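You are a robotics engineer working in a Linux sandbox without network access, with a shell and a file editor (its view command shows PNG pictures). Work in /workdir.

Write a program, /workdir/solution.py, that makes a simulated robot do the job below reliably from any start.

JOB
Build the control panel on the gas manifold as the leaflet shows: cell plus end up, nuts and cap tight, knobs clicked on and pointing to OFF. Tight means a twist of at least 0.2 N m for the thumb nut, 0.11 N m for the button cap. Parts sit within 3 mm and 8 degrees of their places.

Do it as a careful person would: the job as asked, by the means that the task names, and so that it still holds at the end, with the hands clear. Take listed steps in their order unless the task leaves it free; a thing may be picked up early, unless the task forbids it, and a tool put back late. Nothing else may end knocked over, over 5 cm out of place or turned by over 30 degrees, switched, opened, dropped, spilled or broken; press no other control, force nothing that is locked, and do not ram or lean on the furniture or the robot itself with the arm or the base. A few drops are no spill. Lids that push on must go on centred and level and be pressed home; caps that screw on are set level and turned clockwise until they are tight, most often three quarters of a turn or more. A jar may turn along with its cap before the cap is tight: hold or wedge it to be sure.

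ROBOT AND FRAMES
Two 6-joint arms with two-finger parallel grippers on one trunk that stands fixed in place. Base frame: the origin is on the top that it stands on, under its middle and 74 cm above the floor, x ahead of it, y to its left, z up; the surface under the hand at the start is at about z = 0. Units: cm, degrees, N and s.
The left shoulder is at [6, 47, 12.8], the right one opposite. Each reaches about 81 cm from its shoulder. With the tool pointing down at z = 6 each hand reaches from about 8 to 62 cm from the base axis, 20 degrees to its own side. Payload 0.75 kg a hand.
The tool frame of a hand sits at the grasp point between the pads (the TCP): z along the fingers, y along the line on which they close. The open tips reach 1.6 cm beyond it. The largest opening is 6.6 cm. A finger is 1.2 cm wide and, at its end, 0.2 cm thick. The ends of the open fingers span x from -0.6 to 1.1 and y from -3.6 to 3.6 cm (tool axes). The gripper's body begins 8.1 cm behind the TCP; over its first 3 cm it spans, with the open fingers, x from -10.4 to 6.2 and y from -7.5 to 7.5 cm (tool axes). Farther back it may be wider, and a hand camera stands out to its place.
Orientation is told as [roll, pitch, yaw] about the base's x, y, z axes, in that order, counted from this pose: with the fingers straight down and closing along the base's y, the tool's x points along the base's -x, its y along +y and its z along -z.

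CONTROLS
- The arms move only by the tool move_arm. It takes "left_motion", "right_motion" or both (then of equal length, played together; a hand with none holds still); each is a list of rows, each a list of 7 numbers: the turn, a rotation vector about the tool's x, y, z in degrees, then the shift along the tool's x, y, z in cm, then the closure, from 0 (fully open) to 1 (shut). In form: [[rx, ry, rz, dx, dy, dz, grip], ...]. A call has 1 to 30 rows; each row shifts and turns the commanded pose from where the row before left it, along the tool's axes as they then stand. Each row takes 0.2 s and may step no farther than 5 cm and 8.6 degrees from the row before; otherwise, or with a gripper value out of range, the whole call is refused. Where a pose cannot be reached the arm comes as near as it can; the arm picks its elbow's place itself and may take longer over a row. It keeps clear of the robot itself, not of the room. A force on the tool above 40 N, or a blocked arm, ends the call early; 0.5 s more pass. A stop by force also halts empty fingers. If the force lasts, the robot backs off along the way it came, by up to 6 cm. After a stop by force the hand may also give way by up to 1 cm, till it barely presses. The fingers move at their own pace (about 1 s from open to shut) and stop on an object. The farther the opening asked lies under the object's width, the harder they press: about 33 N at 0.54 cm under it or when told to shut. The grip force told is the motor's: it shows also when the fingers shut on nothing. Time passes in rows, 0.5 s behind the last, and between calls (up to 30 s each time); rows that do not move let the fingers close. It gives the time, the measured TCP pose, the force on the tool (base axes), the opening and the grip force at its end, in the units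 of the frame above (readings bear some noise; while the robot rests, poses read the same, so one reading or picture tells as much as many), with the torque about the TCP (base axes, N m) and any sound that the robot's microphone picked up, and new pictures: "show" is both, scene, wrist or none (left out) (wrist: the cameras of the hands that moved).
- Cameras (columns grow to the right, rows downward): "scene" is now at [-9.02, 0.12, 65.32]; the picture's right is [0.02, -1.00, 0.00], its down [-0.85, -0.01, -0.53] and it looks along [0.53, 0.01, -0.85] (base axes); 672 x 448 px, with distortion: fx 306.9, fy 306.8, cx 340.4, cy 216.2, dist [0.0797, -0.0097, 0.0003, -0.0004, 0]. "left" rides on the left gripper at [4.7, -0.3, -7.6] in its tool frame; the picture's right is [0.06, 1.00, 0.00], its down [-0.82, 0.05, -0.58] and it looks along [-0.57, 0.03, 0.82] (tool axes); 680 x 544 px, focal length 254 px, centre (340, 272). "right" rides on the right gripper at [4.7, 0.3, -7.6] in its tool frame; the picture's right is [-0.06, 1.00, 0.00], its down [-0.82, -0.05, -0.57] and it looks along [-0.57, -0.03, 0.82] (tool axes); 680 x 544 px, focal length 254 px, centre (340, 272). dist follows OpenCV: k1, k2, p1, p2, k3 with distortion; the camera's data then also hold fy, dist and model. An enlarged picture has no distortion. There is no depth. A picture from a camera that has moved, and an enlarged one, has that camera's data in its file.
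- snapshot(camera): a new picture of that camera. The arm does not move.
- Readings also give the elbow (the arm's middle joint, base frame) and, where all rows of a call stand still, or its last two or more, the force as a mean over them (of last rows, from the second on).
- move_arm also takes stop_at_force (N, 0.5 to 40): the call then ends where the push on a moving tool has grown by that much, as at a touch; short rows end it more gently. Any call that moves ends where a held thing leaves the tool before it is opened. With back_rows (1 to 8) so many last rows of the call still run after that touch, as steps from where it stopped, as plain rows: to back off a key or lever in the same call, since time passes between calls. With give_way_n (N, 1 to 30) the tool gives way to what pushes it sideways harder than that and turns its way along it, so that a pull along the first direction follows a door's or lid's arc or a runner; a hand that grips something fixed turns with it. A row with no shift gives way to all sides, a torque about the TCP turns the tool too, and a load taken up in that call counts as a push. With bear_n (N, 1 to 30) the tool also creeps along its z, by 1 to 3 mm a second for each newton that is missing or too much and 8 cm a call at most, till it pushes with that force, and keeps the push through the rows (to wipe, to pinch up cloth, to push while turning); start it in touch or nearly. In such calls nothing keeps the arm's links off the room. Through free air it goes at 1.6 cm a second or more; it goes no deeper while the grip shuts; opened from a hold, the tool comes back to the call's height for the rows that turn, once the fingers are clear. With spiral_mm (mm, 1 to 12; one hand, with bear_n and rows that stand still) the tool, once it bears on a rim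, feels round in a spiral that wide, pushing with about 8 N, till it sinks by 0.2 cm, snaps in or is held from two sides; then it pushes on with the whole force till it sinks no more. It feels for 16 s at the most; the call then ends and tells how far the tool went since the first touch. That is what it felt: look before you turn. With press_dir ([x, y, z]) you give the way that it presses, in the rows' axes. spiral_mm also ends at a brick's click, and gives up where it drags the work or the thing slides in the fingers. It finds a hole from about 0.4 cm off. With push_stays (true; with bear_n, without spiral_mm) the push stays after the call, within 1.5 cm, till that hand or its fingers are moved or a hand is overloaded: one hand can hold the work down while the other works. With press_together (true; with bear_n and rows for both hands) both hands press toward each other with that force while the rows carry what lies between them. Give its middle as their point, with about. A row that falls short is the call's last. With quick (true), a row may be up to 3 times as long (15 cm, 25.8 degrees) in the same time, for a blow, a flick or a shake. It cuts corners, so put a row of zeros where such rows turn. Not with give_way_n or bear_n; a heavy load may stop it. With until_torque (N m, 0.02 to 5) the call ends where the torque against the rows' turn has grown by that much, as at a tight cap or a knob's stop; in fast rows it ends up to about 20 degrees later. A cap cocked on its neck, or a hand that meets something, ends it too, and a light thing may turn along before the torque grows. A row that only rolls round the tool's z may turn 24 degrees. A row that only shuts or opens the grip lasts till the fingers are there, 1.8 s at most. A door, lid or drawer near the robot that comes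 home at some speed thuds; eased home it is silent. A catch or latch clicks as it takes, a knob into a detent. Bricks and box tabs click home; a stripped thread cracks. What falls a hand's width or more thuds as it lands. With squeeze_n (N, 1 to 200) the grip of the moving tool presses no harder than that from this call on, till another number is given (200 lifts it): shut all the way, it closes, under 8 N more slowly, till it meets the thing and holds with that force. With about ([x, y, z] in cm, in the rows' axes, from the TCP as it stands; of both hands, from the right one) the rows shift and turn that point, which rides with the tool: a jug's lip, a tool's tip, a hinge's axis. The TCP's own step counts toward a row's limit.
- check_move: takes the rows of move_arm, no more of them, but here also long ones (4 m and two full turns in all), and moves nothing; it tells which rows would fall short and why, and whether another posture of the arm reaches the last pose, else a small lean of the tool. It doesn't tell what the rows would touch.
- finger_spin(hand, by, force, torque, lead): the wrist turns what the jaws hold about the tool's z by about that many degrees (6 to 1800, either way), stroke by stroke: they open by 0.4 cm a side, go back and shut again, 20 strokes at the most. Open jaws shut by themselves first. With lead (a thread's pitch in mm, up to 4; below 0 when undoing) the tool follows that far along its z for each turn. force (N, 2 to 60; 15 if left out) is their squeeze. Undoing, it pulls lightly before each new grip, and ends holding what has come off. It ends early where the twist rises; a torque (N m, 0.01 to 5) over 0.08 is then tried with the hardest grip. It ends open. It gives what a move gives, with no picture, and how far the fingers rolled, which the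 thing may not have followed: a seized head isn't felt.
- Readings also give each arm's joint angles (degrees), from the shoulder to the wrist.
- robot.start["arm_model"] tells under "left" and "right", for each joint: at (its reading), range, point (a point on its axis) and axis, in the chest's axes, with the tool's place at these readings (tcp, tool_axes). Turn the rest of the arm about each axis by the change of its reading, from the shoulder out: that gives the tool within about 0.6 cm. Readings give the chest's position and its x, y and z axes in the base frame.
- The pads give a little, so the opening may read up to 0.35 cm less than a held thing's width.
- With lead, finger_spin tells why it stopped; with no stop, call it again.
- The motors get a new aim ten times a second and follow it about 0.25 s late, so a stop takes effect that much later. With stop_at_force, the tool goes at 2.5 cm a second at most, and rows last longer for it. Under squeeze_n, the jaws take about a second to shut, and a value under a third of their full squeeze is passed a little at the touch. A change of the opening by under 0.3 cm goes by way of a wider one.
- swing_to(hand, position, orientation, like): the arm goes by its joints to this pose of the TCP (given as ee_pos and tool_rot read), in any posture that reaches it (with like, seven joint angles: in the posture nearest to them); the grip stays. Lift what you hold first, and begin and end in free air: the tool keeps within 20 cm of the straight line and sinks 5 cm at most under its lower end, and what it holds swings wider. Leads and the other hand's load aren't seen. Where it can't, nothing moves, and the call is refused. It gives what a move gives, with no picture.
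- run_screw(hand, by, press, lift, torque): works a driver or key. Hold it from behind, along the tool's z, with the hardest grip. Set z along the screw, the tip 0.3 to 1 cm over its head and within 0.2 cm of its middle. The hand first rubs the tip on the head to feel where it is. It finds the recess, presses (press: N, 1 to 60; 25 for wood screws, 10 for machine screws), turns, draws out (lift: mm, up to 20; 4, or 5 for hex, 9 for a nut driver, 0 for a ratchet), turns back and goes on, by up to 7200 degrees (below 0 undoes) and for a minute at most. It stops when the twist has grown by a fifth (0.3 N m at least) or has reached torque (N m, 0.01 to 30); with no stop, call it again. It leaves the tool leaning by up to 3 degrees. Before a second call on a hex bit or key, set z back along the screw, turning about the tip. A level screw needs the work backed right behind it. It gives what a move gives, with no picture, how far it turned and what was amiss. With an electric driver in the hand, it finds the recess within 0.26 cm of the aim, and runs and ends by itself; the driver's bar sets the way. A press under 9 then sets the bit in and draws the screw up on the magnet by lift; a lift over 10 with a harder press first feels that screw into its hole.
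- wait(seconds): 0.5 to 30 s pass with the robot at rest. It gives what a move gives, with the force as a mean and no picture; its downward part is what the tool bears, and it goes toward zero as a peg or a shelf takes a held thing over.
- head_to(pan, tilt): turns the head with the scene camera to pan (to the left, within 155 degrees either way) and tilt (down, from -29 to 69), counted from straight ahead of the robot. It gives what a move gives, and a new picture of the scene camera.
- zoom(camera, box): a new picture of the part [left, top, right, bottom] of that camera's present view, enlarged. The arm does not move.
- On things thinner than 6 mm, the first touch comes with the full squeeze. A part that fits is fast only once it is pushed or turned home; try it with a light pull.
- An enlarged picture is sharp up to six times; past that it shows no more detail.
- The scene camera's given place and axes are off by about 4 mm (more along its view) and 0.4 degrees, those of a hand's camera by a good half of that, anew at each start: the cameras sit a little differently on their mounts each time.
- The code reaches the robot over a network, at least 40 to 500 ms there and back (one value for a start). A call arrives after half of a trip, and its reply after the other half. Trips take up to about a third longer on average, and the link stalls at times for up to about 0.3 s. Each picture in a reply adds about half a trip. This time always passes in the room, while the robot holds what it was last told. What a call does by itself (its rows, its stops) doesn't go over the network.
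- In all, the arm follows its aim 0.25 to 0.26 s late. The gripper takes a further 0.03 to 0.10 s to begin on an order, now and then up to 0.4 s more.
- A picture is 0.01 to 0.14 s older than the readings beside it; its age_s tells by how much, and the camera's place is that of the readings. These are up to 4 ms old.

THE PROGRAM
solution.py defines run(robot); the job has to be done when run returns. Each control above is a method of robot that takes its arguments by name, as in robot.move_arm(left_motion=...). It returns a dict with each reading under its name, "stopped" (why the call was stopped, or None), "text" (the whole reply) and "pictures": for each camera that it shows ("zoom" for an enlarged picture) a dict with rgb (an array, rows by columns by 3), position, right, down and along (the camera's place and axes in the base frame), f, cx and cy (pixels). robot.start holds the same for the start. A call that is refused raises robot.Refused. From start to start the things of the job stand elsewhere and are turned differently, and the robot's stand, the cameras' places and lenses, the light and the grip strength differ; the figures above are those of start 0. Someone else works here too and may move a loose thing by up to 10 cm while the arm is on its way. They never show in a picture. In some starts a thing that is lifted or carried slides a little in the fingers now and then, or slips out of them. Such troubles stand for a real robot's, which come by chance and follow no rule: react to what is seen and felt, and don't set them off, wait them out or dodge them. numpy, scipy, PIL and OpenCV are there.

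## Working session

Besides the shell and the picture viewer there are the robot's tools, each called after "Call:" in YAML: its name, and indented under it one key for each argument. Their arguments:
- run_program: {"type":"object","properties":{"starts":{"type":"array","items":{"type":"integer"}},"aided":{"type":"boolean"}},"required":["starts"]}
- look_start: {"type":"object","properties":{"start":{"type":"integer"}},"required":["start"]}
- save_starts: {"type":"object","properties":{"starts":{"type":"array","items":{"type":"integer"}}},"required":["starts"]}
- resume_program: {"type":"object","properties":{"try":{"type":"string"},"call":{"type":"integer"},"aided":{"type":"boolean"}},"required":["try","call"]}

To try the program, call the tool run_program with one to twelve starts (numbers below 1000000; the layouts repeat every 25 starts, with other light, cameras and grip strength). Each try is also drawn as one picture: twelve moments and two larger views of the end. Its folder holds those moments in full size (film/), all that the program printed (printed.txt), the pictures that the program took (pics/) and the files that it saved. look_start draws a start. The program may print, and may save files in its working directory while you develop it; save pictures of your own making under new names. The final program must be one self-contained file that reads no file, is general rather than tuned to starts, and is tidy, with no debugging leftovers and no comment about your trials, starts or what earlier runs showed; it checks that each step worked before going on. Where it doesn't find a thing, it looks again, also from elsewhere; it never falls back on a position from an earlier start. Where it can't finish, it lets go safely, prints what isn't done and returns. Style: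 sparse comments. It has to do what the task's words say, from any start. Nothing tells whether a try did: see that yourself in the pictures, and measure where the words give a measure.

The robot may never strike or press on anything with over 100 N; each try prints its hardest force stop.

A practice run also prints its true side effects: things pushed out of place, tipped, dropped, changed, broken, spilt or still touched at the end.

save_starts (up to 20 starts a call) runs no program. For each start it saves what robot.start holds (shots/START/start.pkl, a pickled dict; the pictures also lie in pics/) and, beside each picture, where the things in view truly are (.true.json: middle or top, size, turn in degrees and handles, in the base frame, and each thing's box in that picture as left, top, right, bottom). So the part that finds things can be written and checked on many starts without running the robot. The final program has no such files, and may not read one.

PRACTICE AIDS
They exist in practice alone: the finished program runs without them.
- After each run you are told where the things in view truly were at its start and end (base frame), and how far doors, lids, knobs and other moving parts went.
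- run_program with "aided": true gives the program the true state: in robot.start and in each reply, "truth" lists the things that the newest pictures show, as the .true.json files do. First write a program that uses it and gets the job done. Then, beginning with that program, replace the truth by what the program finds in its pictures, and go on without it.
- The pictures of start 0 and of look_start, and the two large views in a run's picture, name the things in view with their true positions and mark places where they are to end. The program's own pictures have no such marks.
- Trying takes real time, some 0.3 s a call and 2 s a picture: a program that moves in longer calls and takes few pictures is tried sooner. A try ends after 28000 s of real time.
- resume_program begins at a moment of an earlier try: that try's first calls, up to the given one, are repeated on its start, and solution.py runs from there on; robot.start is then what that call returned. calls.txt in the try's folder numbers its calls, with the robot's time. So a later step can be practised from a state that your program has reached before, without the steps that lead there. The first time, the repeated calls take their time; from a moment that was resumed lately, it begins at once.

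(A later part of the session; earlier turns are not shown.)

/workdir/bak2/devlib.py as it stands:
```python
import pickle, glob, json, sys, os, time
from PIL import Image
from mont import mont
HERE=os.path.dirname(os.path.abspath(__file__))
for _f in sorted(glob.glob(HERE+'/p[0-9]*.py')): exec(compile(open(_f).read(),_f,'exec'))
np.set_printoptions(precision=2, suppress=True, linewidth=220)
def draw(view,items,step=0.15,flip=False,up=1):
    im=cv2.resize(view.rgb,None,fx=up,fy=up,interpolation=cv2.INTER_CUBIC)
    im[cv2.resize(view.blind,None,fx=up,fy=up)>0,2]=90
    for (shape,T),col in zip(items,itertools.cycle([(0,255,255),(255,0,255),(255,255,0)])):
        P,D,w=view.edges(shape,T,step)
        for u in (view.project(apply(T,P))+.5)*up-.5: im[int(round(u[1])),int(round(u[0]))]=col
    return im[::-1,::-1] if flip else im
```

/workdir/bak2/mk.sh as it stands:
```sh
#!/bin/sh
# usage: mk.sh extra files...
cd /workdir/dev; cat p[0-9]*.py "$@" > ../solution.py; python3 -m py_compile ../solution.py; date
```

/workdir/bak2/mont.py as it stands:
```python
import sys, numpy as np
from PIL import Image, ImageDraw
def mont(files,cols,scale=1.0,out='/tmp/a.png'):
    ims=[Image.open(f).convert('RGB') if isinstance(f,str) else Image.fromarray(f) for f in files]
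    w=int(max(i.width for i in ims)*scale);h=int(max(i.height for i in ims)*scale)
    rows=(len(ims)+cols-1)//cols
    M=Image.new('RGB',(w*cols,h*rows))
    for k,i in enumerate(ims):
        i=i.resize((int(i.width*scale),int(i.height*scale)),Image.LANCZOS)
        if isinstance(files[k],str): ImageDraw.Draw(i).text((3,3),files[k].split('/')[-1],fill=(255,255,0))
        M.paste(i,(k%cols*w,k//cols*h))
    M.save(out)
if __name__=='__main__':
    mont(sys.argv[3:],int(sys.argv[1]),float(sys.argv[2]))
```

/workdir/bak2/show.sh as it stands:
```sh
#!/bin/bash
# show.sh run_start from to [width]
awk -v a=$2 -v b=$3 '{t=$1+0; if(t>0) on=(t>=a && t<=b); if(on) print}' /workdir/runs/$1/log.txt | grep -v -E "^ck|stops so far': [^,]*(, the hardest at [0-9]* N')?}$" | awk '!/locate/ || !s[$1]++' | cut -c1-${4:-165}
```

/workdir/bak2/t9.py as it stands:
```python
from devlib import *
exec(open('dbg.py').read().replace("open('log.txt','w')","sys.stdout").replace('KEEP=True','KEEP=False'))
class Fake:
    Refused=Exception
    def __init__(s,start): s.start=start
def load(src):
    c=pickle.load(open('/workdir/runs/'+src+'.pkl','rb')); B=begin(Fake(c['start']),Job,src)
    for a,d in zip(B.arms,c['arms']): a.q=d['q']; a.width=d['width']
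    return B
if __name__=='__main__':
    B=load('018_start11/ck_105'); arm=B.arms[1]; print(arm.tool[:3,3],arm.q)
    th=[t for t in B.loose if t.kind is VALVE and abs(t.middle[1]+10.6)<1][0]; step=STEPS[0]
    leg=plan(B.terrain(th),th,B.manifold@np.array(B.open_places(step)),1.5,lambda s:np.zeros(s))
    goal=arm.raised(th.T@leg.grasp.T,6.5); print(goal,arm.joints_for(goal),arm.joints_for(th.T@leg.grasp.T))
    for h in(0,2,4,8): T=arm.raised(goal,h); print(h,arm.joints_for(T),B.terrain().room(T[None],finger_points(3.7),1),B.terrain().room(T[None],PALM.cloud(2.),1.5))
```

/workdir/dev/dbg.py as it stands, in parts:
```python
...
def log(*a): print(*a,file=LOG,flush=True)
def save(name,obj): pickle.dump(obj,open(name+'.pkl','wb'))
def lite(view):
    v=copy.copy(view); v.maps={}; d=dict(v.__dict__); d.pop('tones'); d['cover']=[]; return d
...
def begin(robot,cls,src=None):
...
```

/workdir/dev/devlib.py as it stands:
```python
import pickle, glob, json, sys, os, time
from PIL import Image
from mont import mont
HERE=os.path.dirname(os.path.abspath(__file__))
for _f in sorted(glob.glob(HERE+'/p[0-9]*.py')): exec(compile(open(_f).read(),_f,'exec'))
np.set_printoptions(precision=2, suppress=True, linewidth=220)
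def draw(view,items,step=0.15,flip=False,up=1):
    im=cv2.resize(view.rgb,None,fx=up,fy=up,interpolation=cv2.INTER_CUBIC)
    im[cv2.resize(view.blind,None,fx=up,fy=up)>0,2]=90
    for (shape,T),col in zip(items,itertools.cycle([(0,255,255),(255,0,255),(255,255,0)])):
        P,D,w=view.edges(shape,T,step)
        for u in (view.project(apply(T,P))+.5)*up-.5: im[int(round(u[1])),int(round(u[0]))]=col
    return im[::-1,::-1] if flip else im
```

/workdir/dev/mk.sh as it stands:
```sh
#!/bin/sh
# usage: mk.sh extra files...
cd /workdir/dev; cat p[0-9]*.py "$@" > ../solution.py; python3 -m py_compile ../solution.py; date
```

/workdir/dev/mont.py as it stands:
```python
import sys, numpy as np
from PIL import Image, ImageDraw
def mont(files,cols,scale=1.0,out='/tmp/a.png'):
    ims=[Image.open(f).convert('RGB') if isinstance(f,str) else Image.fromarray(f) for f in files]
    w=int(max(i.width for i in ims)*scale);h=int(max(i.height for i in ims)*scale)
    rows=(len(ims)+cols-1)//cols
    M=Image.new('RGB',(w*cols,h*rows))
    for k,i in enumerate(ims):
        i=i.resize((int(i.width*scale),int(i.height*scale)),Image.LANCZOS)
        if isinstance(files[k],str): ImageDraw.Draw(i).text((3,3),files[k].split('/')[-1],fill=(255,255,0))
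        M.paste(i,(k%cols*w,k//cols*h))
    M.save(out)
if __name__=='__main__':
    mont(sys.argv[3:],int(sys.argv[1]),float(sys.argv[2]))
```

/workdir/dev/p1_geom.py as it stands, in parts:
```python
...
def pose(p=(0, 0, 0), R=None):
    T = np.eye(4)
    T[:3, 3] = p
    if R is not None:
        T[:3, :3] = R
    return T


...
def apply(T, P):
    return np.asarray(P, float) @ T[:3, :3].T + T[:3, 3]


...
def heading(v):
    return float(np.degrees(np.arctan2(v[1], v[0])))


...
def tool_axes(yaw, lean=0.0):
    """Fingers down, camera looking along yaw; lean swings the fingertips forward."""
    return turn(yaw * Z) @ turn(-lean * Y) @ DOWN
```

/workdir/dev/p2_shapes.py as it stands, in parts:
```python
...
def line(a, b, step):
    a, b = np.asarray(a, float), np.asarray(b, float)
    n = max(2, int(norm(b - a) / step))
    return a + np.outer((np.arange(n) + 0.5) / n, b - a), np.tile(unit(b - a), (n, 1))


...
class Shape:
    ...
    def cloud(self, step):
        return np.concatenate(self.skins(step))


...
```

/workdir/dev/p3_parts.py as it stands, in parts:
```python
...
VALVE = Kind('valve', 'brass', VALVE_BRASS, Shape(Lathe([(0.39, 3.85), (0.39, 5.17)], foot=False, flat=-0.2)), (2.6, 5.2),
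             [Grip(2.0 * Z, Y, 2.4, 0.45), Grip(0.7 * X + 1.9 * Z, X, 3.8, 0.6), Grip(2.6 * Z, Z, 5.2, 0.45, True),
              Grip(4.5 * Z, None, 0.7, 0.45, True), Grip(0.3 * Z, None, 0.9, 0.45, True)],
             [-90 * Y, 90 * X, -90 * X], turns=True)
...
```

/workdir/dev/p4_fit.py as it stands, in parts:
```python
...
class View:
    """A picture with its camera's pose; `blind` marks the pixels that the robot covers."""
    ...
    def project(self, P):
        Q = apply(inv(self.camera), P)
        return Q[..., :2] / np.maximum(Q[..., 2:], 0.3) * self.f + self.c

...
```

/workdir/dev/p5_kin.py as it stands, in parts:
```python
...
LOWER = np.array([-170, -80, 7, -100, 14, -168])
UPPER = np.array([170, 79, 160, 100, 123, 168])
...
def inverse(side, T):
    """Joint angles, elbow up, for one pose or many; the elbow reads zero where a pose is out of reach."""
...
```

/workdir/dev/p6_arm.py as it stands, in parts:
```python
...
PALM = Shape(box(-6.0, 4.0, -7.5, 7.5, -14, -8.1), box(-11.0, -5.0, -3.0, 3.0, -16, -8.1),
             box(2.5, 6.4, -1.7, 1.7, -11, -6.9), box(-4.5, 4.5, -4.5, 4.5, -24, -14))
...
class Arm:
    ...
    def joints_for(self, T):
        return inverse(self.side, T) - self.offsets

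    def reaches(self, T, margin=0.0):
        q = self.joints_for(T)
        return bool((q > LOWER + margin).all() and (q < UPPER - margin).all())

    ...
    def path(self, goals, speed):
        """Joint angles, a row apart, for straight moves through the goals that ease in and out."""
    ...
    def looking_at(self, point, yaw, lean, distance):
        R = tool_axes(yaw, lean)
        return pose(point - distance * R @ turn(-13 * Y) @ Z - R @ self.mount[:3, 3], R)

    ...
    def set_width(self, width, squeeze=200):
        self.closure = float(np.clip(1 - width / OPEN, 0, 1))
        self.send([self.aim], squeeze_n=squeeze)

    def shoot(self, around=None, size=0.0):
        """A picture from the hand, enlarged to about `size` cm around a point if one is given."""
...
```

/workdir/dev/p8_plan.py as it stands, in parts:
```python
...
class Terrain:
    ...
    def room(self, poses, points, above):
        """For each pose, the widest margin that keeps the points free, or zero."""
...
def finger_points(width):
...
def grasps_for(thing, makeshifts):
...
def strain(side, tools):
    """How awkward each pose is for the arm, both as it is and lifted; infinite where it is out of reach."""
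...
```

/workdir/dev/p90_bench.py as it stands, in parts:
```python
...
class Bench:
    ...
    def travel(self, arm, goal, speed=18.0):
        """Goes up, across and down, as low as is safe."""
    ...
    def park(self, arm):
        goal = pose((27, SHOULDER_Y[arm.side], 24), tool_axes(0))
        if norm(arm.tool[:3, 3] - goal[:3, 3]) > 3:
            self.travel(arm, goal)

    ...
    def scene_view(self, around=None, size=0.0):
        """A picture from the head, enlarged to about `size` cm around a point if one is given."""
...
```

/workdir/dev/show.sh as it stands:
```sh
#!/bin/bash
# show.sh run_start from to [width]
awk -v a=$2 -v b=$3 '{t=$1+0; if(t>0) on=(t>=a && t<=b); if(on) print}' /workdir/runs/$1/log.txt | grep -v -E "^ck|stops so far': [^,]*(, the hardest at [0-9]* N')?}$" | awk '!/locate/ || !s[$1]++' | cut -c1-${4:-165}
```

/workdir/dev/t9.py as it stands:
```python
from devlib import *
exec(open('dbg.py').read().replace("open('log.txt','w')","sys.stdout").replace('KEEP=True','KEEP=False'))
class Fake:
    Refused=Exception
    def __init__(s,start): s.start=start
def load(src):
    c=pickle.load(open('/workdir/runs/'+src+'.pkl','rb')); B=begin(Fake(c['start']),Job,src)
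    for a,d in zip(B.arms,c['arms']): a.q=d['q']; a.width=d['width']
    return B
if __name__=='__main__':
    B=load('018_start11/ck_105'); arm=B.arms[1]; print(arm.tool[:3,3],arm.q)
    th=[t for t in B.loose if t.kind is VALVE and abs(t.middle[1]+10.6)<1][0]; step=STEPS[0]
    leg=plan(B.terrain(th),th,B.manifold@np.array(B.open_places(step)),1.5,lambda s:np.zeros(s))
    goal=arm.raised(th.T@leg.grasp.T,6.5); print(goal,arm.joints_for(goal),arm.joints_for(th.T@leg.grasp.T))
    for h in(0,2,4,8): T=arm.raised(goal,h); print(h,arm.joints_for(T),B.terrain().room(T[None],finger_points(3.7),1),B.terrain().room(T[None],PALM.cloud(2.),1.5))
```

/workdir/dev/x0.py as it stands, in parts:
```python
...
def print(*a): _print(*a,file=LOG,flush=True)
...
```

View /workdir/runs/023_start16/film.png

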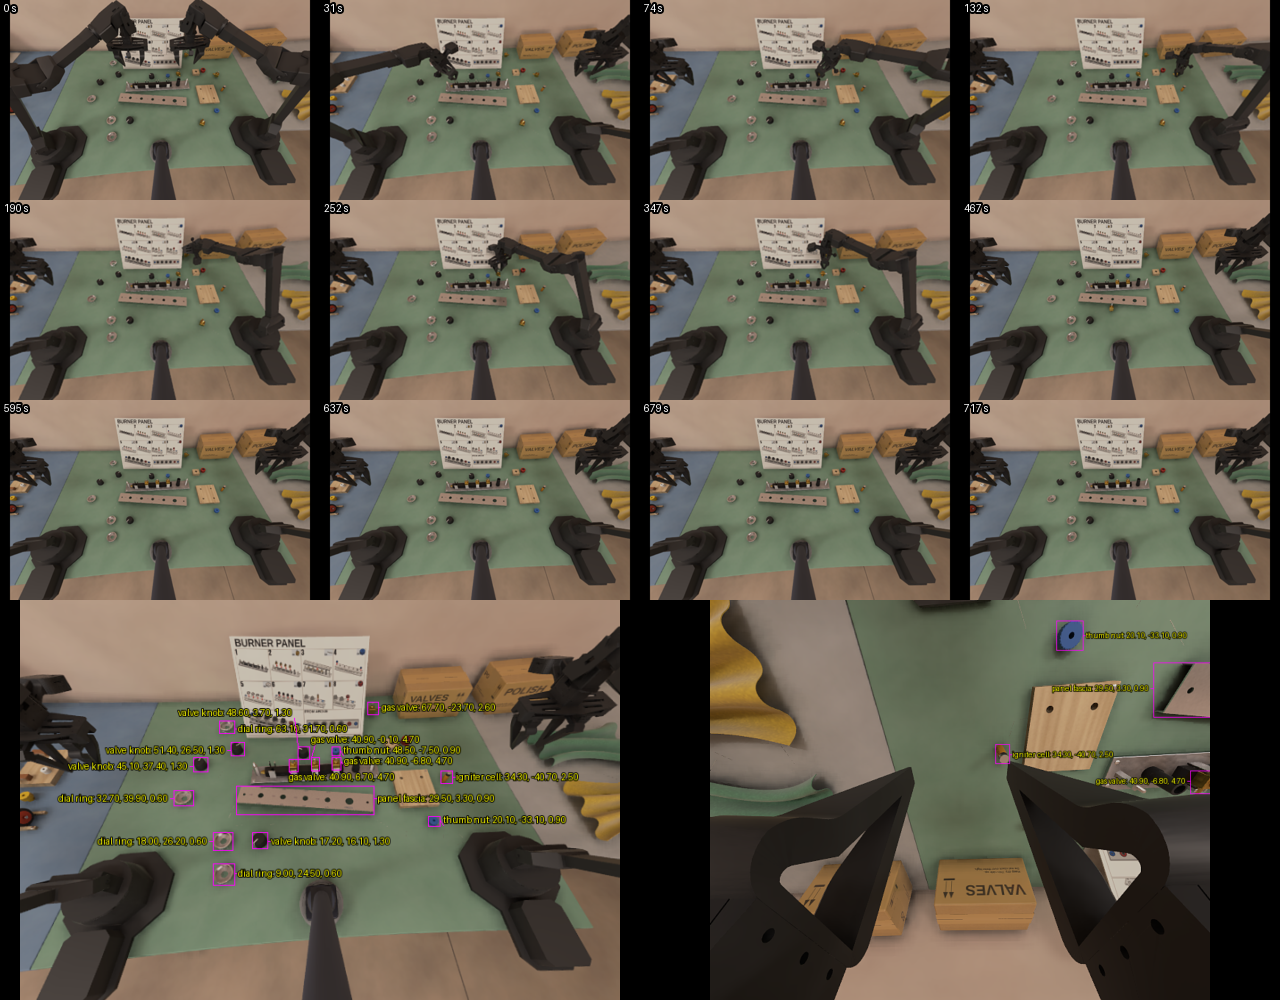

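```bash
cd /workdir/dev; ./show.sh 023_start16 171 240 200 | grep -v LOOSE; cat > t19.py <<'E'
from t9 import *
import re
run='023_start16'; cks=sorted(int(re.findall(r'ck_(\d+)',f)[0]) for f in glob.glob(f'../runs/{run}/ck_*')); B=load(run+'/ck_%d'%cks[-1])
th=[t for t in B.loose if t.kind is VALVE][0]; print(th.T,[ (T[:2,3],heading(T[:,0])) for s,T in B.furniture],B.manifold[:2,3])
terrain=B.terrain(th); G=grasps_for(th,True); tools=th.T@np.array([g.T for g in G]); lean=np.degrees(np.arccos(-tools[:,2,2]))
for i,g in enumerate(G):
    if lean[i]<65 and g.width>1 and abs(tools[i,2,1])<.6:
        q=inverse('right',tools[i])
        if (q>LOWER).all() and (q<UPPER).all():
            print(g.width,'lean %.0f toward %.0f'%(lean[i],heading(tools[i,:3,2])),'cam',round(heading(tools[i,:3,0])),q.round(),strain('right',tools[i]).round(1),terrain.room(tools[i][None],finger_points(g.opening),.15),terrain.room(tools[i][None],PALM.cloud(2.),.5))
E
python3 t19.py; python3 mont.py 3 0.66 ../runs/023_start16/n0{11,12,13,14,15,16}.jpg
```

```text
 171.5 #009 site 0.87 [ 0.07 -0.01 -0.13 -0.07  0.03 -0.03]
 171.5 #010 fitted valve 0.97 [ 0.09  0.09 -0.13  0.29 -0.5   0.53]
 171.5     PLAN valve right [ 67.03 -22.99   2.6 ] 1.0 -> (array([17.9,  0.5,  0. ]), np.float64(1.0)) cost 12.8 width 0.7 lean 45
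 185.2 #011 look valve 1.76 [ 0.12 -0.35 -0.28 -0.    0.    1.46]
 189.8 #012 look valve 1.82 [-0.03 -0.01 -0.03  0.    0.   -0.14]
 196.9     grip [ 0.06  0.11 -0.11] 1.38 23.1 [ 4.   2.1 -0.6]
 196.9     TROUBLE the grip missed the valve
 209.7 #013 scene
 239.2 #014 locate valve 1.86 [ 67.37 -23.19   2.46] [-0.    0.01  1.  ] -0.14
 239.2     PLAN valve right [ 48.37 -14.7    2.6 ] 1.0 -> None cost 1.1 width 2.4 lean 0
[[ -0.03   1.    -0.01  67.4 ]
 [ -1.    -0.03  -0.   -23.19]
 [ -0.     0.01   1.    -0.13]
 [  0.     0.     0.     1.  ]] [(array([56.46,  2.95]), -2.5019681434698042), (array([ 63.5 , -43.74]), -0.7948577147154209), (array([ 31.44, -30.37]), -0.12963629642781238), (array([ 49.6 , -27.25]), 4.253031969443691)] [39.8  -0.21]
3.8 lean 23 toward -1 cam -2 [  24.   67.   31.  -11.   62. -151.] 1.2 [0.] [0.]
3.8 lean 31 toward -1 cam -2 [  25.   61.   44.  -18.   48. -145.] 0.5 [0.] [0.]
3.8 lean 38 toward -1 cam -2 [  26.   57.   54.  -28.   37. -134.] 0.2 [0.] [0.]
3.8 lean 46 toward -1 cam -2 [  27.   56.   62.  -46.   28. -117.] 0.3 [0.] [0.]
3.8 lean 53 toward -1 cam -2 [ 28.  55.  68. -72.  24. -91.] 0.5 [0.] [0.]
3.8 lean 61 toward -1 cam -2 [ 29.  56.  72. -99.  26. -64.] inf [0.] [0.]
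3.8 lean 61 toward -1 cam 178 [ 29.  55.  72. -98.  26. 115.] inf [0.] [0.]
3.8 lean 53 toward -1 cam 178 [ 28.  55.  67. -71.  24.  88.] 0.5 [0.] [0.]
3.8 lean 46 toward -1 cam 178 [ 27.  56.  61. -45.  29.  62.] 0.2 [0.] [0.]
3.8 lean 38 toward -1 cam 178 [ 26.  58.  53. -28.  37.  45.] 0.0 [0.] [0.]
3.8 lean 31 toward -1 cam 178 [ 25.  61.  43. -17.  49.  35.] 0.0 [0.] [0.]
3.8 lean 23 toward -1 cam 178 [ 24.  68.  29. -11.  63.  28.] 0.3 [0.] [0.]
```

View /tmp/a.png

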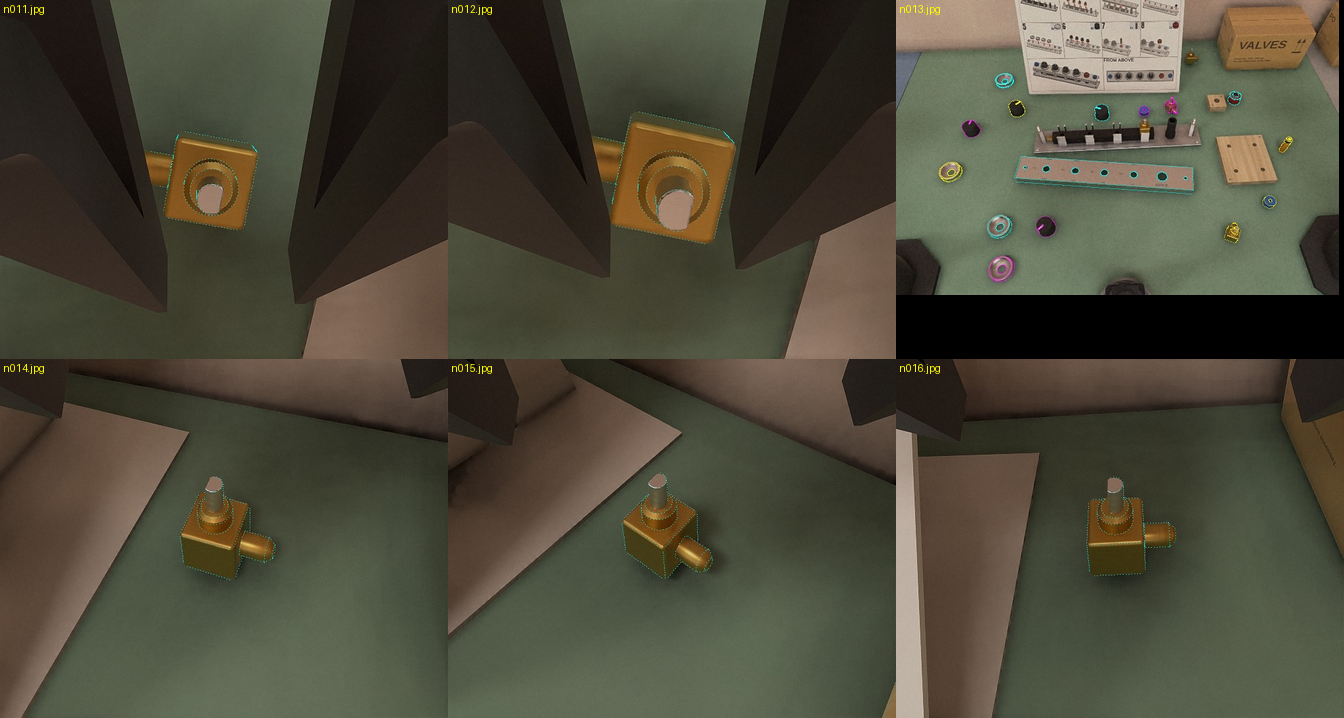

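```bash
cd /workdir/dev; cat >> t19.py <<'E'
print('spindle')
for i,g in enumerate(G):
    if lean[i]<58 and g.width==0.7 and abs(tools[i,2,1])<.6:
        s=strain('right',tools[i])
        if np.isfinite(s):
            a,b=terrain.room(tools[i][None],finger_points(g.opening),.15),terrain.room(tools[i][None],PALM.cloud(2.),.5)
            if a[0]>0 or b[0]>0: print('lean %.0f toward %.0f'%(lean[i],heading(tools[i,:3,2])),'cam',round(heading(tools[i,:3,0])),inverse('right',tools[i]).round(),s.round(1),a,b)
E
python3 t19.py | sed -n '/spindle/,$p'; python3 - <<'E'
import json
j=json.load(open('/workdir/shots/16/pics/000_scene.true.json')) if __import__('os').path.exists('/workdir/shots/16/pics/000_scene.true.json') else None
print([ (t.get('name'),t.get('middle'),t.get('size')) for t in (j if isinstance(j,list) else j.get('things',j)) if 'leaf' in str(t) or 'carton' in str(t)] if j else __import__('glob').glob('/workdir/shots/16/*/*'))
E
```

```text
spindle
lean 53 toward -1 cam 178 [ 29.  53.  66. -64.  27.  80.] 0.3 [0.4] [0.]
lean 46 toward -1 cam 178 [ 28.  54.  59. -41.  32.  58.] 0.1 [0.4] [0.]
lean 38 toward -1 cam 178 [ 26.  56.  51. -26.  41.  43.] 0.0 [0.4] [0.]
lean 31 toward -1 cam 178 [ 25.  60.  40. -17.  53.  34.] 0.0 [0.4] [0.]
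lean 23 toward -1 cam 178 [ 24.  68.  23. -11.  68.  28.] 0.8 [0.4] [0.]
lean 46 toward 13 cam -167 [ 24.  51.  64. -21.  21.  27.] 0.6 [0.8] [0.2]
lean 38 toward 13 cam -167 [ 23.  54.  55. -11.  34.  17.] 0.0 [0.8] [0.]
lean 31 toward 13 cam -167 [23. 58. 44. -6. 47. 12.] 0.0 [0.8] [0.]
lean 23 toward 13 cam -167 [22. 65. 28. -4. 64. 10.] 0.2 [0.4] [0.]
lean 46 toward 28 cam -151 [ 19.  51.  64.  19.  20. -24.] 0.6 [1.4] [0.]
lean 38 toward 28 cam -151 [ 20.  54.  56.  10.  33. -15.] 0.0 [1.4] [0.]
lean 31 toward 28 cam -151 [ 20.  58.  44.   6.  47. -11.] 0.0 [0.8] [0.]
lean 23 toward 28 cam -151 [20. 65. 28.  3. 64. -9.] 0.2 [0.8] [0.]
lean 53 toward 43 cam -136 [ 14.  52.  66.  63.  26. -80.] 0.3 [0.8] [0.]
lean 46 toward 43 cam -136 [ 15.  53.  60.  40.  31. -57.] 0.1 [1.4] [0.]
lean 38 toward 43 cam -136 [ 16.  56.  51.  25.  41. -42.] 0.0 [1.4] [0.]
lean 31 toward 43 cam -136 [ 17.  60.  40.  16.  53. -33.] 0.0 [1.4] [0.]
lean 23 toward 43 cam -136 [ 18.  68.  24.  10.  68. -27.] 0.8 [0.8] [0.]
lean 53 toward 58 cam -121 [ 10.  58.  56.  60.  43. -86.] 0.1 [0.8] [0.]
lean 45 toward 58 cam -121 [ 12.  59.  50.  45.  46. -72.] 0.0 [0.8] [0.]
lean 38 toward 58 cam -121 [ 13.  61.  42.  33.  53. -60.] 0.0 [1.4] [0.]
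lean 30 toward 58 cam -121 [ 15.  65.  31.  23.  63. -50.] 0.2 [1.4] [0.]
lean 53 toward 73 cam -106 [  8.  66.  39.  56.  61. -88.] 0.2 [0.8] [0.]
lean 45 toward 73 cam -106 [ 10.  67.  33.  45.  64. -79.] 0.3 [1.4] [0.]
lean 38 toward 73 cam -106 [ 11.  70.  24.  35.  69. -70.] 0.7 [1.4] [0.]
lean 23 toward -1 cam -2 [  24.   67.   26.  -11.   67. -152.] 1.5 [0.4] [0.]
lean 31 toward -1 cam -2 [  25.   60.   41.  -17.   52. -146.] 0.5 [0.4] [0.]
lean 38 toward -1 cam -2 [  27.   56.   52.  -26.   41. -136.] 0.2 [0.4] [0.]
lean 46 toward -1 cam -2 [  28.   53.   60.  -42.   32. -121.] 0.2 [0.4] [0.]
lean 53 toward -1 cam -2 [ 29.  53.  66. -65.  26. -98.] 0.4 [0.4] [0.]
lean 23 toward 43 cam 44 [ 18.  67.  26.  10.  67. 152.] 1.5 [1.4] [0.]
lean 31 toward 43 cam 44 [ 17.  60.  42.  16.  52. 147.] 0.6 [1.4] [0.]
lean 38 toward 43 cam 44 [ 16.  56.  52.  26.  40. 137.] 0.2 [1.4] [0.]
lean 46 toward 43 cam 44 [ 15.  53.  60.  41.  31. 122.] 0.2 [0.8] [0.]
lean 53 toward 43 cam 44 [14. 52. 67. 64. 26. 99.] 0.4 [0.8] [0.]
lean 30 toward 58 cam 59 [ 15.  65.  32.  23.  62. 129.] 0.3 [1.4] [0.]
lean 38 toward 58 cam 59 [ 13.  61.  43.  33.  52. 120.] 0.2 [0.8] [0.]
lean 45 toward 58 cam 59 [ 12.  58.  51.  46.  46. 108.] 0.1 [0.4] [0.]
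lean 53 toward 58 cam 59 [10. 58. 57. 61. 43. 93.] 0.1 [0.2] [0.]
lean 38 toward 73 cam 74 [ 11.  69.  25.  35.  69. 109.] 0.7 [0.8] [0.]
lean 45 toward 73 cam 74 [  9.  67.  34.  45.  64. 100.] 0.3 [0.8] [0.]
lean 53 toward 73 cam 74 [ 8. 66. 39. 56. 61. 91.] 0.2 [0.4] [0.]
[]
```

```bash
cd /workdir/dev; cat > e9.py <<'E'
def run(robot):
    B=begin(robot,Job,'023_start1/ck_57'); B.loose=[]; L,R=B.arms; out=[]
    for width in(6.6,2.0):
        L.set_width(width)
        for yaw,lean in((0,0),(-90,0),(180,0),(180,-35),(0,35)):
            goal=pose((27,8,20),tool_axes(yaw,lean))
            if not L.reaches(goal,3): log('no',yaw,lean); continue
            B.travel(L,goal); v=B.scene_view(apply(L.tool,(0,0,-8)),30); out.append((lite(v),L.tool,L.width))
            if lean==0:
                eye=apply(L.tool,(0,0,-9))
                T=R.looking_at(eye,90,50,30)
                if R.reaches(T,2):
                    B.travel(R,T); v=R.shoot(eye,26); out.append((lite(v),L.tool,L.width)); B.park(R)
    save('hand',out)
E
ls ../runs/023_start1/ck_* | sort -t_ -k3 -n | head -2; python3 - <<'E'
from t9 import *
import re
ck=sorted(int(re.findall(r'ck_(\d+)',f)[0]) for f in glob.glob('../runs/023_start1/ck_*'))[0]; B=load('023_start1/ck_%d'%ck); L,R=B.arms; print(ck)
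eye=np.array([27,8,29.])
for lean in(40,50,60,70,80,90,100):
  for yaw in (70,90,-90,-110):
    T=R.looking_at(eye,yaw,lean if yaw>0 else -lean-30,28); print(lean,yaw,T[:3,3],R.joints_for(T).round(),R.reaches(T,2),(T@R.mount)[:3,3]) if R.reaches(T,2) else 0
E
```

```text
../runs/023_start1/ck_45.pkl
../runs/023_start1/ck_63.pkl
45
40 70 [22.35 -5.16 43.29] [67. 12. 45.  6. 82.  1.] True [ 19.35 -13.01  45.85]
40 90 [27.14 -5.96 43.29] [ 52.  20.  35.  28.  90. -27.] True [ 27.   -14.36  45.85]
40 -90 [ 26.86 -10.2   37.23] [ 39.  -5.  93.  68.  52. 110.] True [ 27.   -15.48  44.25]
50 70 [21.58 -7.3  40.65] [66. -2. 72.  7. 59. -0.] True [ 18.47 -15.44  41.71]
50 90 [27.14 -8.23 40.65] [ 46.   6.  63.  38.  71. -39.] True [ 27.   -16.95  41.71]
50 -90 [ 26.86 -11.35  33.94] [ 36.  -6. 107.  91.  51.  86.] True [ 27.   -17.77  39.94]
60 70 [20.97 -8.96 37.65] [ 66. -12.  92.   9.  39.  -2.] True [ 17.84 -17.16  37.19]
60 90 [ 27.14 -10.    37.65] [ 41.  -2.  83.  53.  59. -55.] True [ 27.   -18.78  37.19]
70 70 [ 20.55 -10.12  34.4 ] [ 66. -18. 108.  14.  18.  -7.] True [ 17.49 -18.12  32.41]
70 90 [ 27.14 -11.23  34.4 ] [ 37.  -6.  99.  73.  52. -77.] True [ 27.   -19.79  32.41]
80 90 [ 27.14 -11.88  30.97] [  35.   -5.  112.   96.   52. -102.] True [ 27.   -19.96  27.53]
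```

```bash
cd /workdir/dev; sed -i "s/ck_57/ck_45/; s/looking_at(eye,90,50,30)/looking_at(eye,90,60,32)/" e9.py; ./mk.sh dbg.py e9.py
```

```text
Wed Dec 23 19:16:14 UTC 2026
```

Call:
resume_program:
  try: "023_start1"
  call: 45

```text
start 1: the program ran to its end; ended at 191 s after 40 calls; force stops 0; side effects: none; picture: runs/024_start1/film.png
truly, at the start (base frame, cm): panel fascia middle [11.2, 14.5, 0.9], turned -84.0 degrees; gas valve middle [45.8, -12.5, 2.6], turned -96.0 degrees; dial ring middle [48.7, 38.7, 0.6], turned -172.0 degrees; gas valve middle [47.4, -37.0, 2.6], turned 30.0 degrees; dial ring middle [41.1, 39.9, 0.6], turned 180.0 degrees; gas valve middle [38.8, 2.8, 2.6], turned 31.0 degrees; dial ring middle [39.2, 48.2, 0.6], turned -28.0 degrees; gas valve middle [22.7, 5.2, 2.6], turned 177.0 degrees; dial ring middle [41.8, 28.7, 0.6], turned 117.0 degrees; igniter cell middle [46.7, 8.9, 2.5], turned 91.0 degrees; valve knob middle [20.5, 13.4, 1.3], turned 55.0 degrees; valve knob middle [31.9, 37.2, 1.3], turned 122.0 degrees; valve knob middle [26.2, 48.2, 1.3], turned 118.0 degrees; valve knob middle [59.9, 37.8, 1.3], turned 39.0 degrees; thumb nut middle [13.3, -10.9, 0.9], turned -174.0 degrees; thumb nut middle [51.2, -29.2, 0.9], turned -163.0 degrees
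truly, at the end (base frame, cm): panel fascia middle [11.2, 14.5, 0.9], turned -84.0 degrees; gas valve middle [45.8, -12.5, 2.6], turned -96.0 degrees; dial ring middle [48.7, 38.7, 0.6], turned -172.0 degrees; gas valve middle [47.4, -37.0, 2.6], turned 30.0 degrees; dial ring middle [41.1, 39.9, 0.6], turned 180.0 degrees; gas valve middle [38.8, 2.8, 2.6], turned 31.0 degrees; dial ring middle [39.2, 48.2, 0.6], turned -28.0 degrees; gas valve middle [22.7, 5.2, 2.6], turned 177.0 degrees; dial ring middle [41.8, 28.7, 0.6], turned 117.0 degrees; igniter cell middle [46.7, 8.9, 2.5], turned 91.0 degrees; valve knob middle [20.5, 13.4, 1.3], turned 55.0 degrees; valve knob middle [31.9, 37.2, 1.3], turned 122.0 degrees; valve knob middle [26.2, 48.2, 1.3], turned 118.0 degrees; valve knob middle [59.9, 37.8, 1.3], turned 39.0 degrees; thumb nut middle [13.3, -10.9, 0.9], turned -174.0 degrees; thumb nut middle [51.2, -29.2, 0.9], turned -163.0 degrees
```

```bash
cd /workdir/dev; cat ../runs/024_start1/log.txt; cat > t20.py <<'E'
from devlib import *
out=pickle.load(open('../runs/024_start1/hand.pkl','rb')); ims=[]
def wire(v,im,shape,T,col):
    for body,U,_ in shape.members:
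        if hasattr(body,'corners'): C=body.corners
        else: C=np.array(list(itertools.product(*np.array(body.bounds).T)))
        for a,b in itertools.combinations(range(len(C)),2):
            if (np.abs(C[a]-C[b])>1e-6).sum()==1:
                p=v.project(apply(T@U,C[[a,b]])).astype(int); cv2.line(im,tuple(p[0].tolist()),tuple(p[1].tolist()),col,1)
for d,T,w in out:
    v=View(dict(rgb=d['rgb'],f=d['f'],cx=d['c'][0],cy=d['c'][1]),d['camera']); im=(255*(v.rgb/255.)**.55).astype(np.uint8); wire(v,im,PALM,T,(0,255,255)); ims.append(im[::-1,::-1] if 'q' in d else im); print(w,'q' in d)
if __name__=='__main__': mont([ims[i] for i in eval(sys.argv[1])],3,.75)
E
python3 t20.py "range(9)" | tr '\n' ' '
```

```text
6.59 False 6.59 True 6.59 False 6.59 True 6.59 False 6.59 True 6.59 False 6.59 False 1.97 False 1.97 True 1.97 False 1.97 True 1.97 False 1.97 True 1.97 False 1.97 False 
```

View /tmp/a.png

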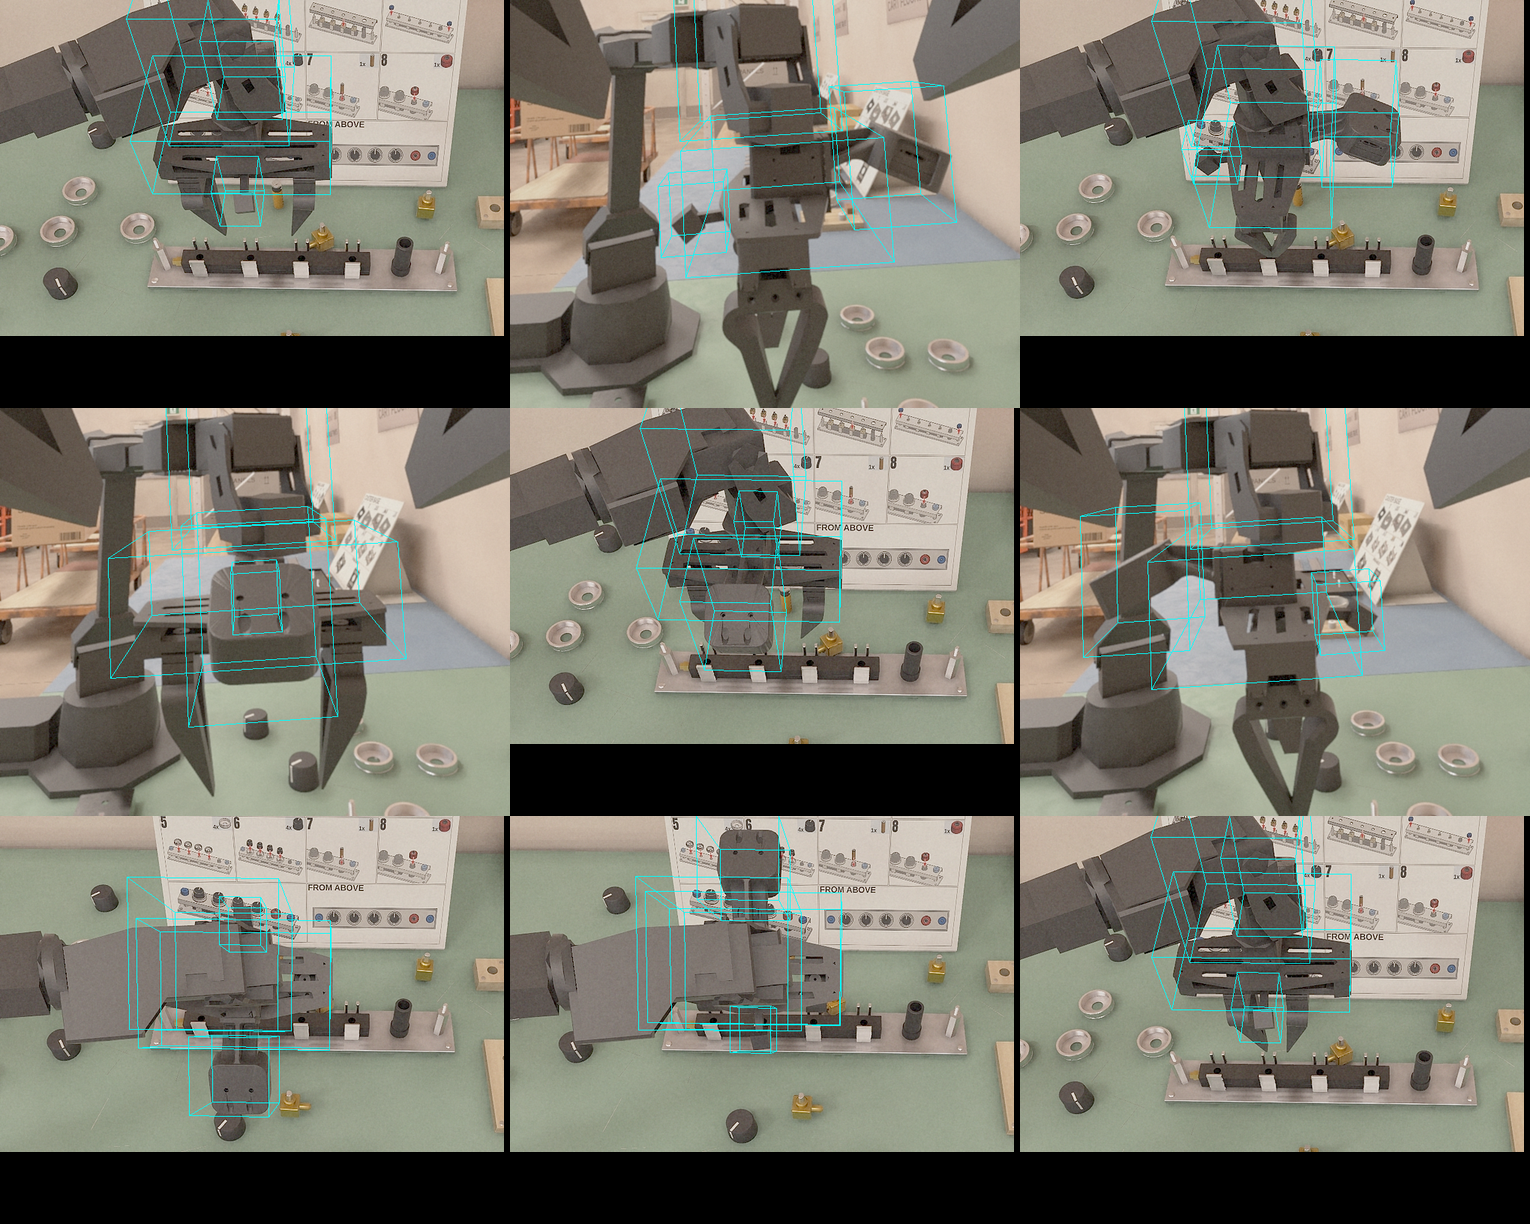

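```bash
cd /workdir/dev; cat > tr.sh <<'E'
#!/bin/bash
# tr.sh run_start [before] [width]: the lines before each trouble
grep -v -E "^ck|LOOSE|#[0-9]+ scene" /workdir/runs/$1/log.txt | awk '!/locate/ || !s[$1]++' | grep -B${2:-3} TROUBLE | cut -c1-${3:-150}
E
chmod +x tr.sh; for s in 19 9 6; do echo == $s; ./tr.sh 023_start$s 3 170; done
```

```text
== 19
 147.3     grip [ 0.05  0.04 -0.04] 2.32 32.9 [0.7 0.4 7.9]
 148.6 #008 hand 0.92 [-0.    0.02 -0.03 -0.49 -0.05  0.23] 2.32
       call 77 move_arm {} {'stopped': 'stopped in row 8 (right hand): the held thing left the tool; the commanded pose is now the measured one'}
 150.9     TROUBLE stopped in row 8 (right hand): the held thing left the tool; the commanded pose is now the measured one
--
 178.5 #010 look valve 1.15 [-0.25  0.19  0.14  0.   -0.   -1.26]
 182.4 #011 look valve 0.91 [ 0.12 -0.17  0.14  0.   -0.   -0.39]
       call 92 move_arm {'stop_at_force': 14} {'stopped': "stopped in row 4 (right hand): the force on the tool changed by as much as was asked; the commanded pose now li
 184.3     TROUBLE stopped in row 4 (right hand): the force on the tool changed by as much as was asked; the commanded pose now lies on the row's line, as far along as th
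--
 504.7 #068 look fascia 1.82 [ 0.08  0.04 -0.01  0.    0.   -0.18]
 507.8 #069 look fascia 1.83 [-0.    0.01  0.06  0.    0.    0.01]
       call 319 move_arm {'stop_at_force': 14} {'stopped': "stopped in row 4 (left hand): the force on the tool changed by as much as was asked; the commanded pose now li
 509.6     TROUBLE stopped in row 4 (left hand): the force on the tool changed by as much as was asked; the commanded pose now lies on the row's line, as far along as the
--
 539.1 #072 look fascia 1.75 [ 0.02 -0.05 -0.03  0.    0.   -0.05]
 545.5     grip [-0.04 -0.04 -0.14] 5.96 32.5 [ 1.3  3.1 -0.3]
 546.8 #073 hand 1.0 [-0.05 -0.02  0.03 -0.18 -0.27 -0.11] 5.96
 546.8     TROUBLE there is no free way
       call 341 move_arm {} {'stopped': 'stopped in row 5 (right hand): the held thing left the tool; the commanded pose is now the measured one'}
 550.1     TROUBLE setting down stopped in row 5 (right hand): the held thing left the tool; the commanded pose is now the measured one
--
 578.9 #076 look fascia 1.76 [-0.   -0.03 -0.02  0.    0.   -0.07]
 582.4     grip [ 0.02 -0.04  0.02] 5.98 33.4 [-1.2 -2.5  7.4]
 583.8 #077 hand 0.99 [ 0.01 -0.01  0.06  0.   -0.47 -0.02] 5.98
 583.8     TROUBLE there is no free way
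--
 624.5 #082 look fascia 1.76 [ 0.01 -0.03 -0.02  0.    0.   -0.03]
 630.0     grip [-0.02 -0.01 -0.17] 5.96 32.8 [-0.8 -1.1  7.4]
 631.3 #083 hand 1.0 [-0.02 -0.01  0.04 -0.2  -0.36 -0.02] 5.96
 631.3     TROUBLE there is no free way
--
 673.0 #088 look fascia 1.76 [ 0.04 -0.05 -0.02  0.    0.   -0.06]
 679.5     grip [0.14 0.04 0.  ] 5.98 33.1 [ 0.3  3.3 -0.1]
 680.9 #089 hand 1.0 [-0.06 -0.01  0.05 -0.06 -0.36  0.02] 5.98
 680.9     TROUBLE there is no free way
== 9
 111.1     grip [-0.12  0.07 -0.16] 2.32 33.3 [0.4 2.  7.5]
 112.5 #003 hand 0.91 [ 0.01  0.02 -0.03 -0.28 -0.1   0.34] 2.32
       call 54 move_arm {} {'stopped': 'stopped in row 8 (right hand): the held thing left the tool; the commanded pose is now the measured one'}
 114.8     TROUBLE stopped in row 8 (right hand): the held thing left the tool; the commanded pose is now the measured one
--
 390.1 #052 look fascia 1.89 [-0.02 -0.04 -0.    0.    0.   -0.03]
 396.6     grip [ 0.05 -0.01 -0.13] 5.96 32.3 [-1.1 -1.7  3.7]
 398.0 #053 hand 0.99 [ 0.03  0.01  0.01 -0.07 -0.28  0.13] 5.96
 398.0     TROUBLE there is no free way
--
 439.9 #058 look fascia 1.89 [-0.03 -0.05 -0.01  0.    0.   -0.02]
 446.4     grip [ 0.02  0.02 -0.14] 5.96 32.2 [-1.1 -3.   5.4]
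 447.8 #059 hand 0.99 [ 0.02  0.01  0.05 -0.02 -0.43  0.12] 5.96
 447.8     TROUBLE there is no free way
--
 489.6 #064 look fascia 1.83 [-0.    0.    0.03  0.    0.    0.05]
 499.0     grip [-0.07 -0.01 -0.17] 5.96 33.0 [-0.1 -4.5 -0.1]
 500.4 #065 hand 0.99 [ 0.01 -0.01 -0.02 -0.15  0.14 -0.05] 5.96
 500.4     TROUBLE there is no free way
--
 543.6 #070 look fascia 1.86 [-0.01 -0.    0.    0.    0.    0.01]
 553.3     grip [-0.23  0.   -0.24] 5.96 33.4 [ 0.8 -5.1 -0.5]
 554.6 #071 hand 1.0 [ 0.   -0.01  0.01 -0.14 -0.1  -0.07] 5.96
 554.6     TROUBLE there is no free way
--
 601.9 #076 look fascia 1.83 [-0.02 -0.    0.03  0.    0.    0.04]
 605.5     grip [-0.03  0.04 -0.07] 5.96 32.8 [1.  0.9 7. ]
 607.0 #077 hand 0.99 [-0.02 -0.01 -0.02 -0.07  0.12 -0.05] 5.96
 607.0     TROUBLE there is no free way
== 6
1142.9 #149 fitted knob 0.31 [-0.05  0.25  0.84  0.6  -0.79  0.59]
1148.3 #150 site 0.68 [0.05 0.02 0.17 0.03 0.07 0.26]
1148.3 #151 fitted knob 0.25 [-0.12 -0.12  0.66  0.2   0.23 78.87]
1148.3     TROUBLE the knob is not in its place
--
1225.4     inserted knob [  0.61  -0.15   2.21 -40.68 -22.92   0.81] []
1225.4 #160 hand 0.85 [ 0.36 -0.   -0.63  4.13 -9.68 -5.58] 3.34
1229.0     relaxed 2.83 [  0.45   0.15   3.09 -50.39 -26.34   7.75] [ 1.1  0.1 -1.3]
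1231.5     TROUBLE there is no free way
1241.8 #161 hand 0.91 [ 0.01  0.01  0.    0.98  0.25 -1.1 ] 3.34
       call 799 move_arm {} {'stopped': 'stopped in row 5 (left hand): the force on the tool passed its limit at 40 N (the readings are from after the stop); the commande
1245.3     TROUBLE setting down stopped in row 5 (left hand): the force on the tool passed its limit at 40 N (the readings are from after the stop); the commanded pose is
--
1280.4 #165 hand 0.86 [ 0.07  0.03 -0.03 -0.08 -0.07  0.87] 3.46
1291.5 #166 hand 0.88 [ 0.01  0.01 -0.02 -0.26 -0.1   0.14] 3.46
1291.5 #167 site 0.38 [-0.06  0.01  0.18 -0.11  0.03  0.12]
1291.5     TROUBLE the manifold does not look as it should
--
1410.1 #184 look button cap 1.79 [-0.02  0.06  0.2  -0.   -0.    0.  ]
1410.1     PLAN knob left [41.12  4.38  1.79] -0.1 -> (array([24.5, 21.9,  0. ]), np.float64(1.0)) cost 9.8 width 3.5 lean 51
1416.5 #185 look knob 0.51 [-2.02 -1.11  0.08  0.   -0.    0.36]
1416.5     TROUBLE the knob is not where it was
```

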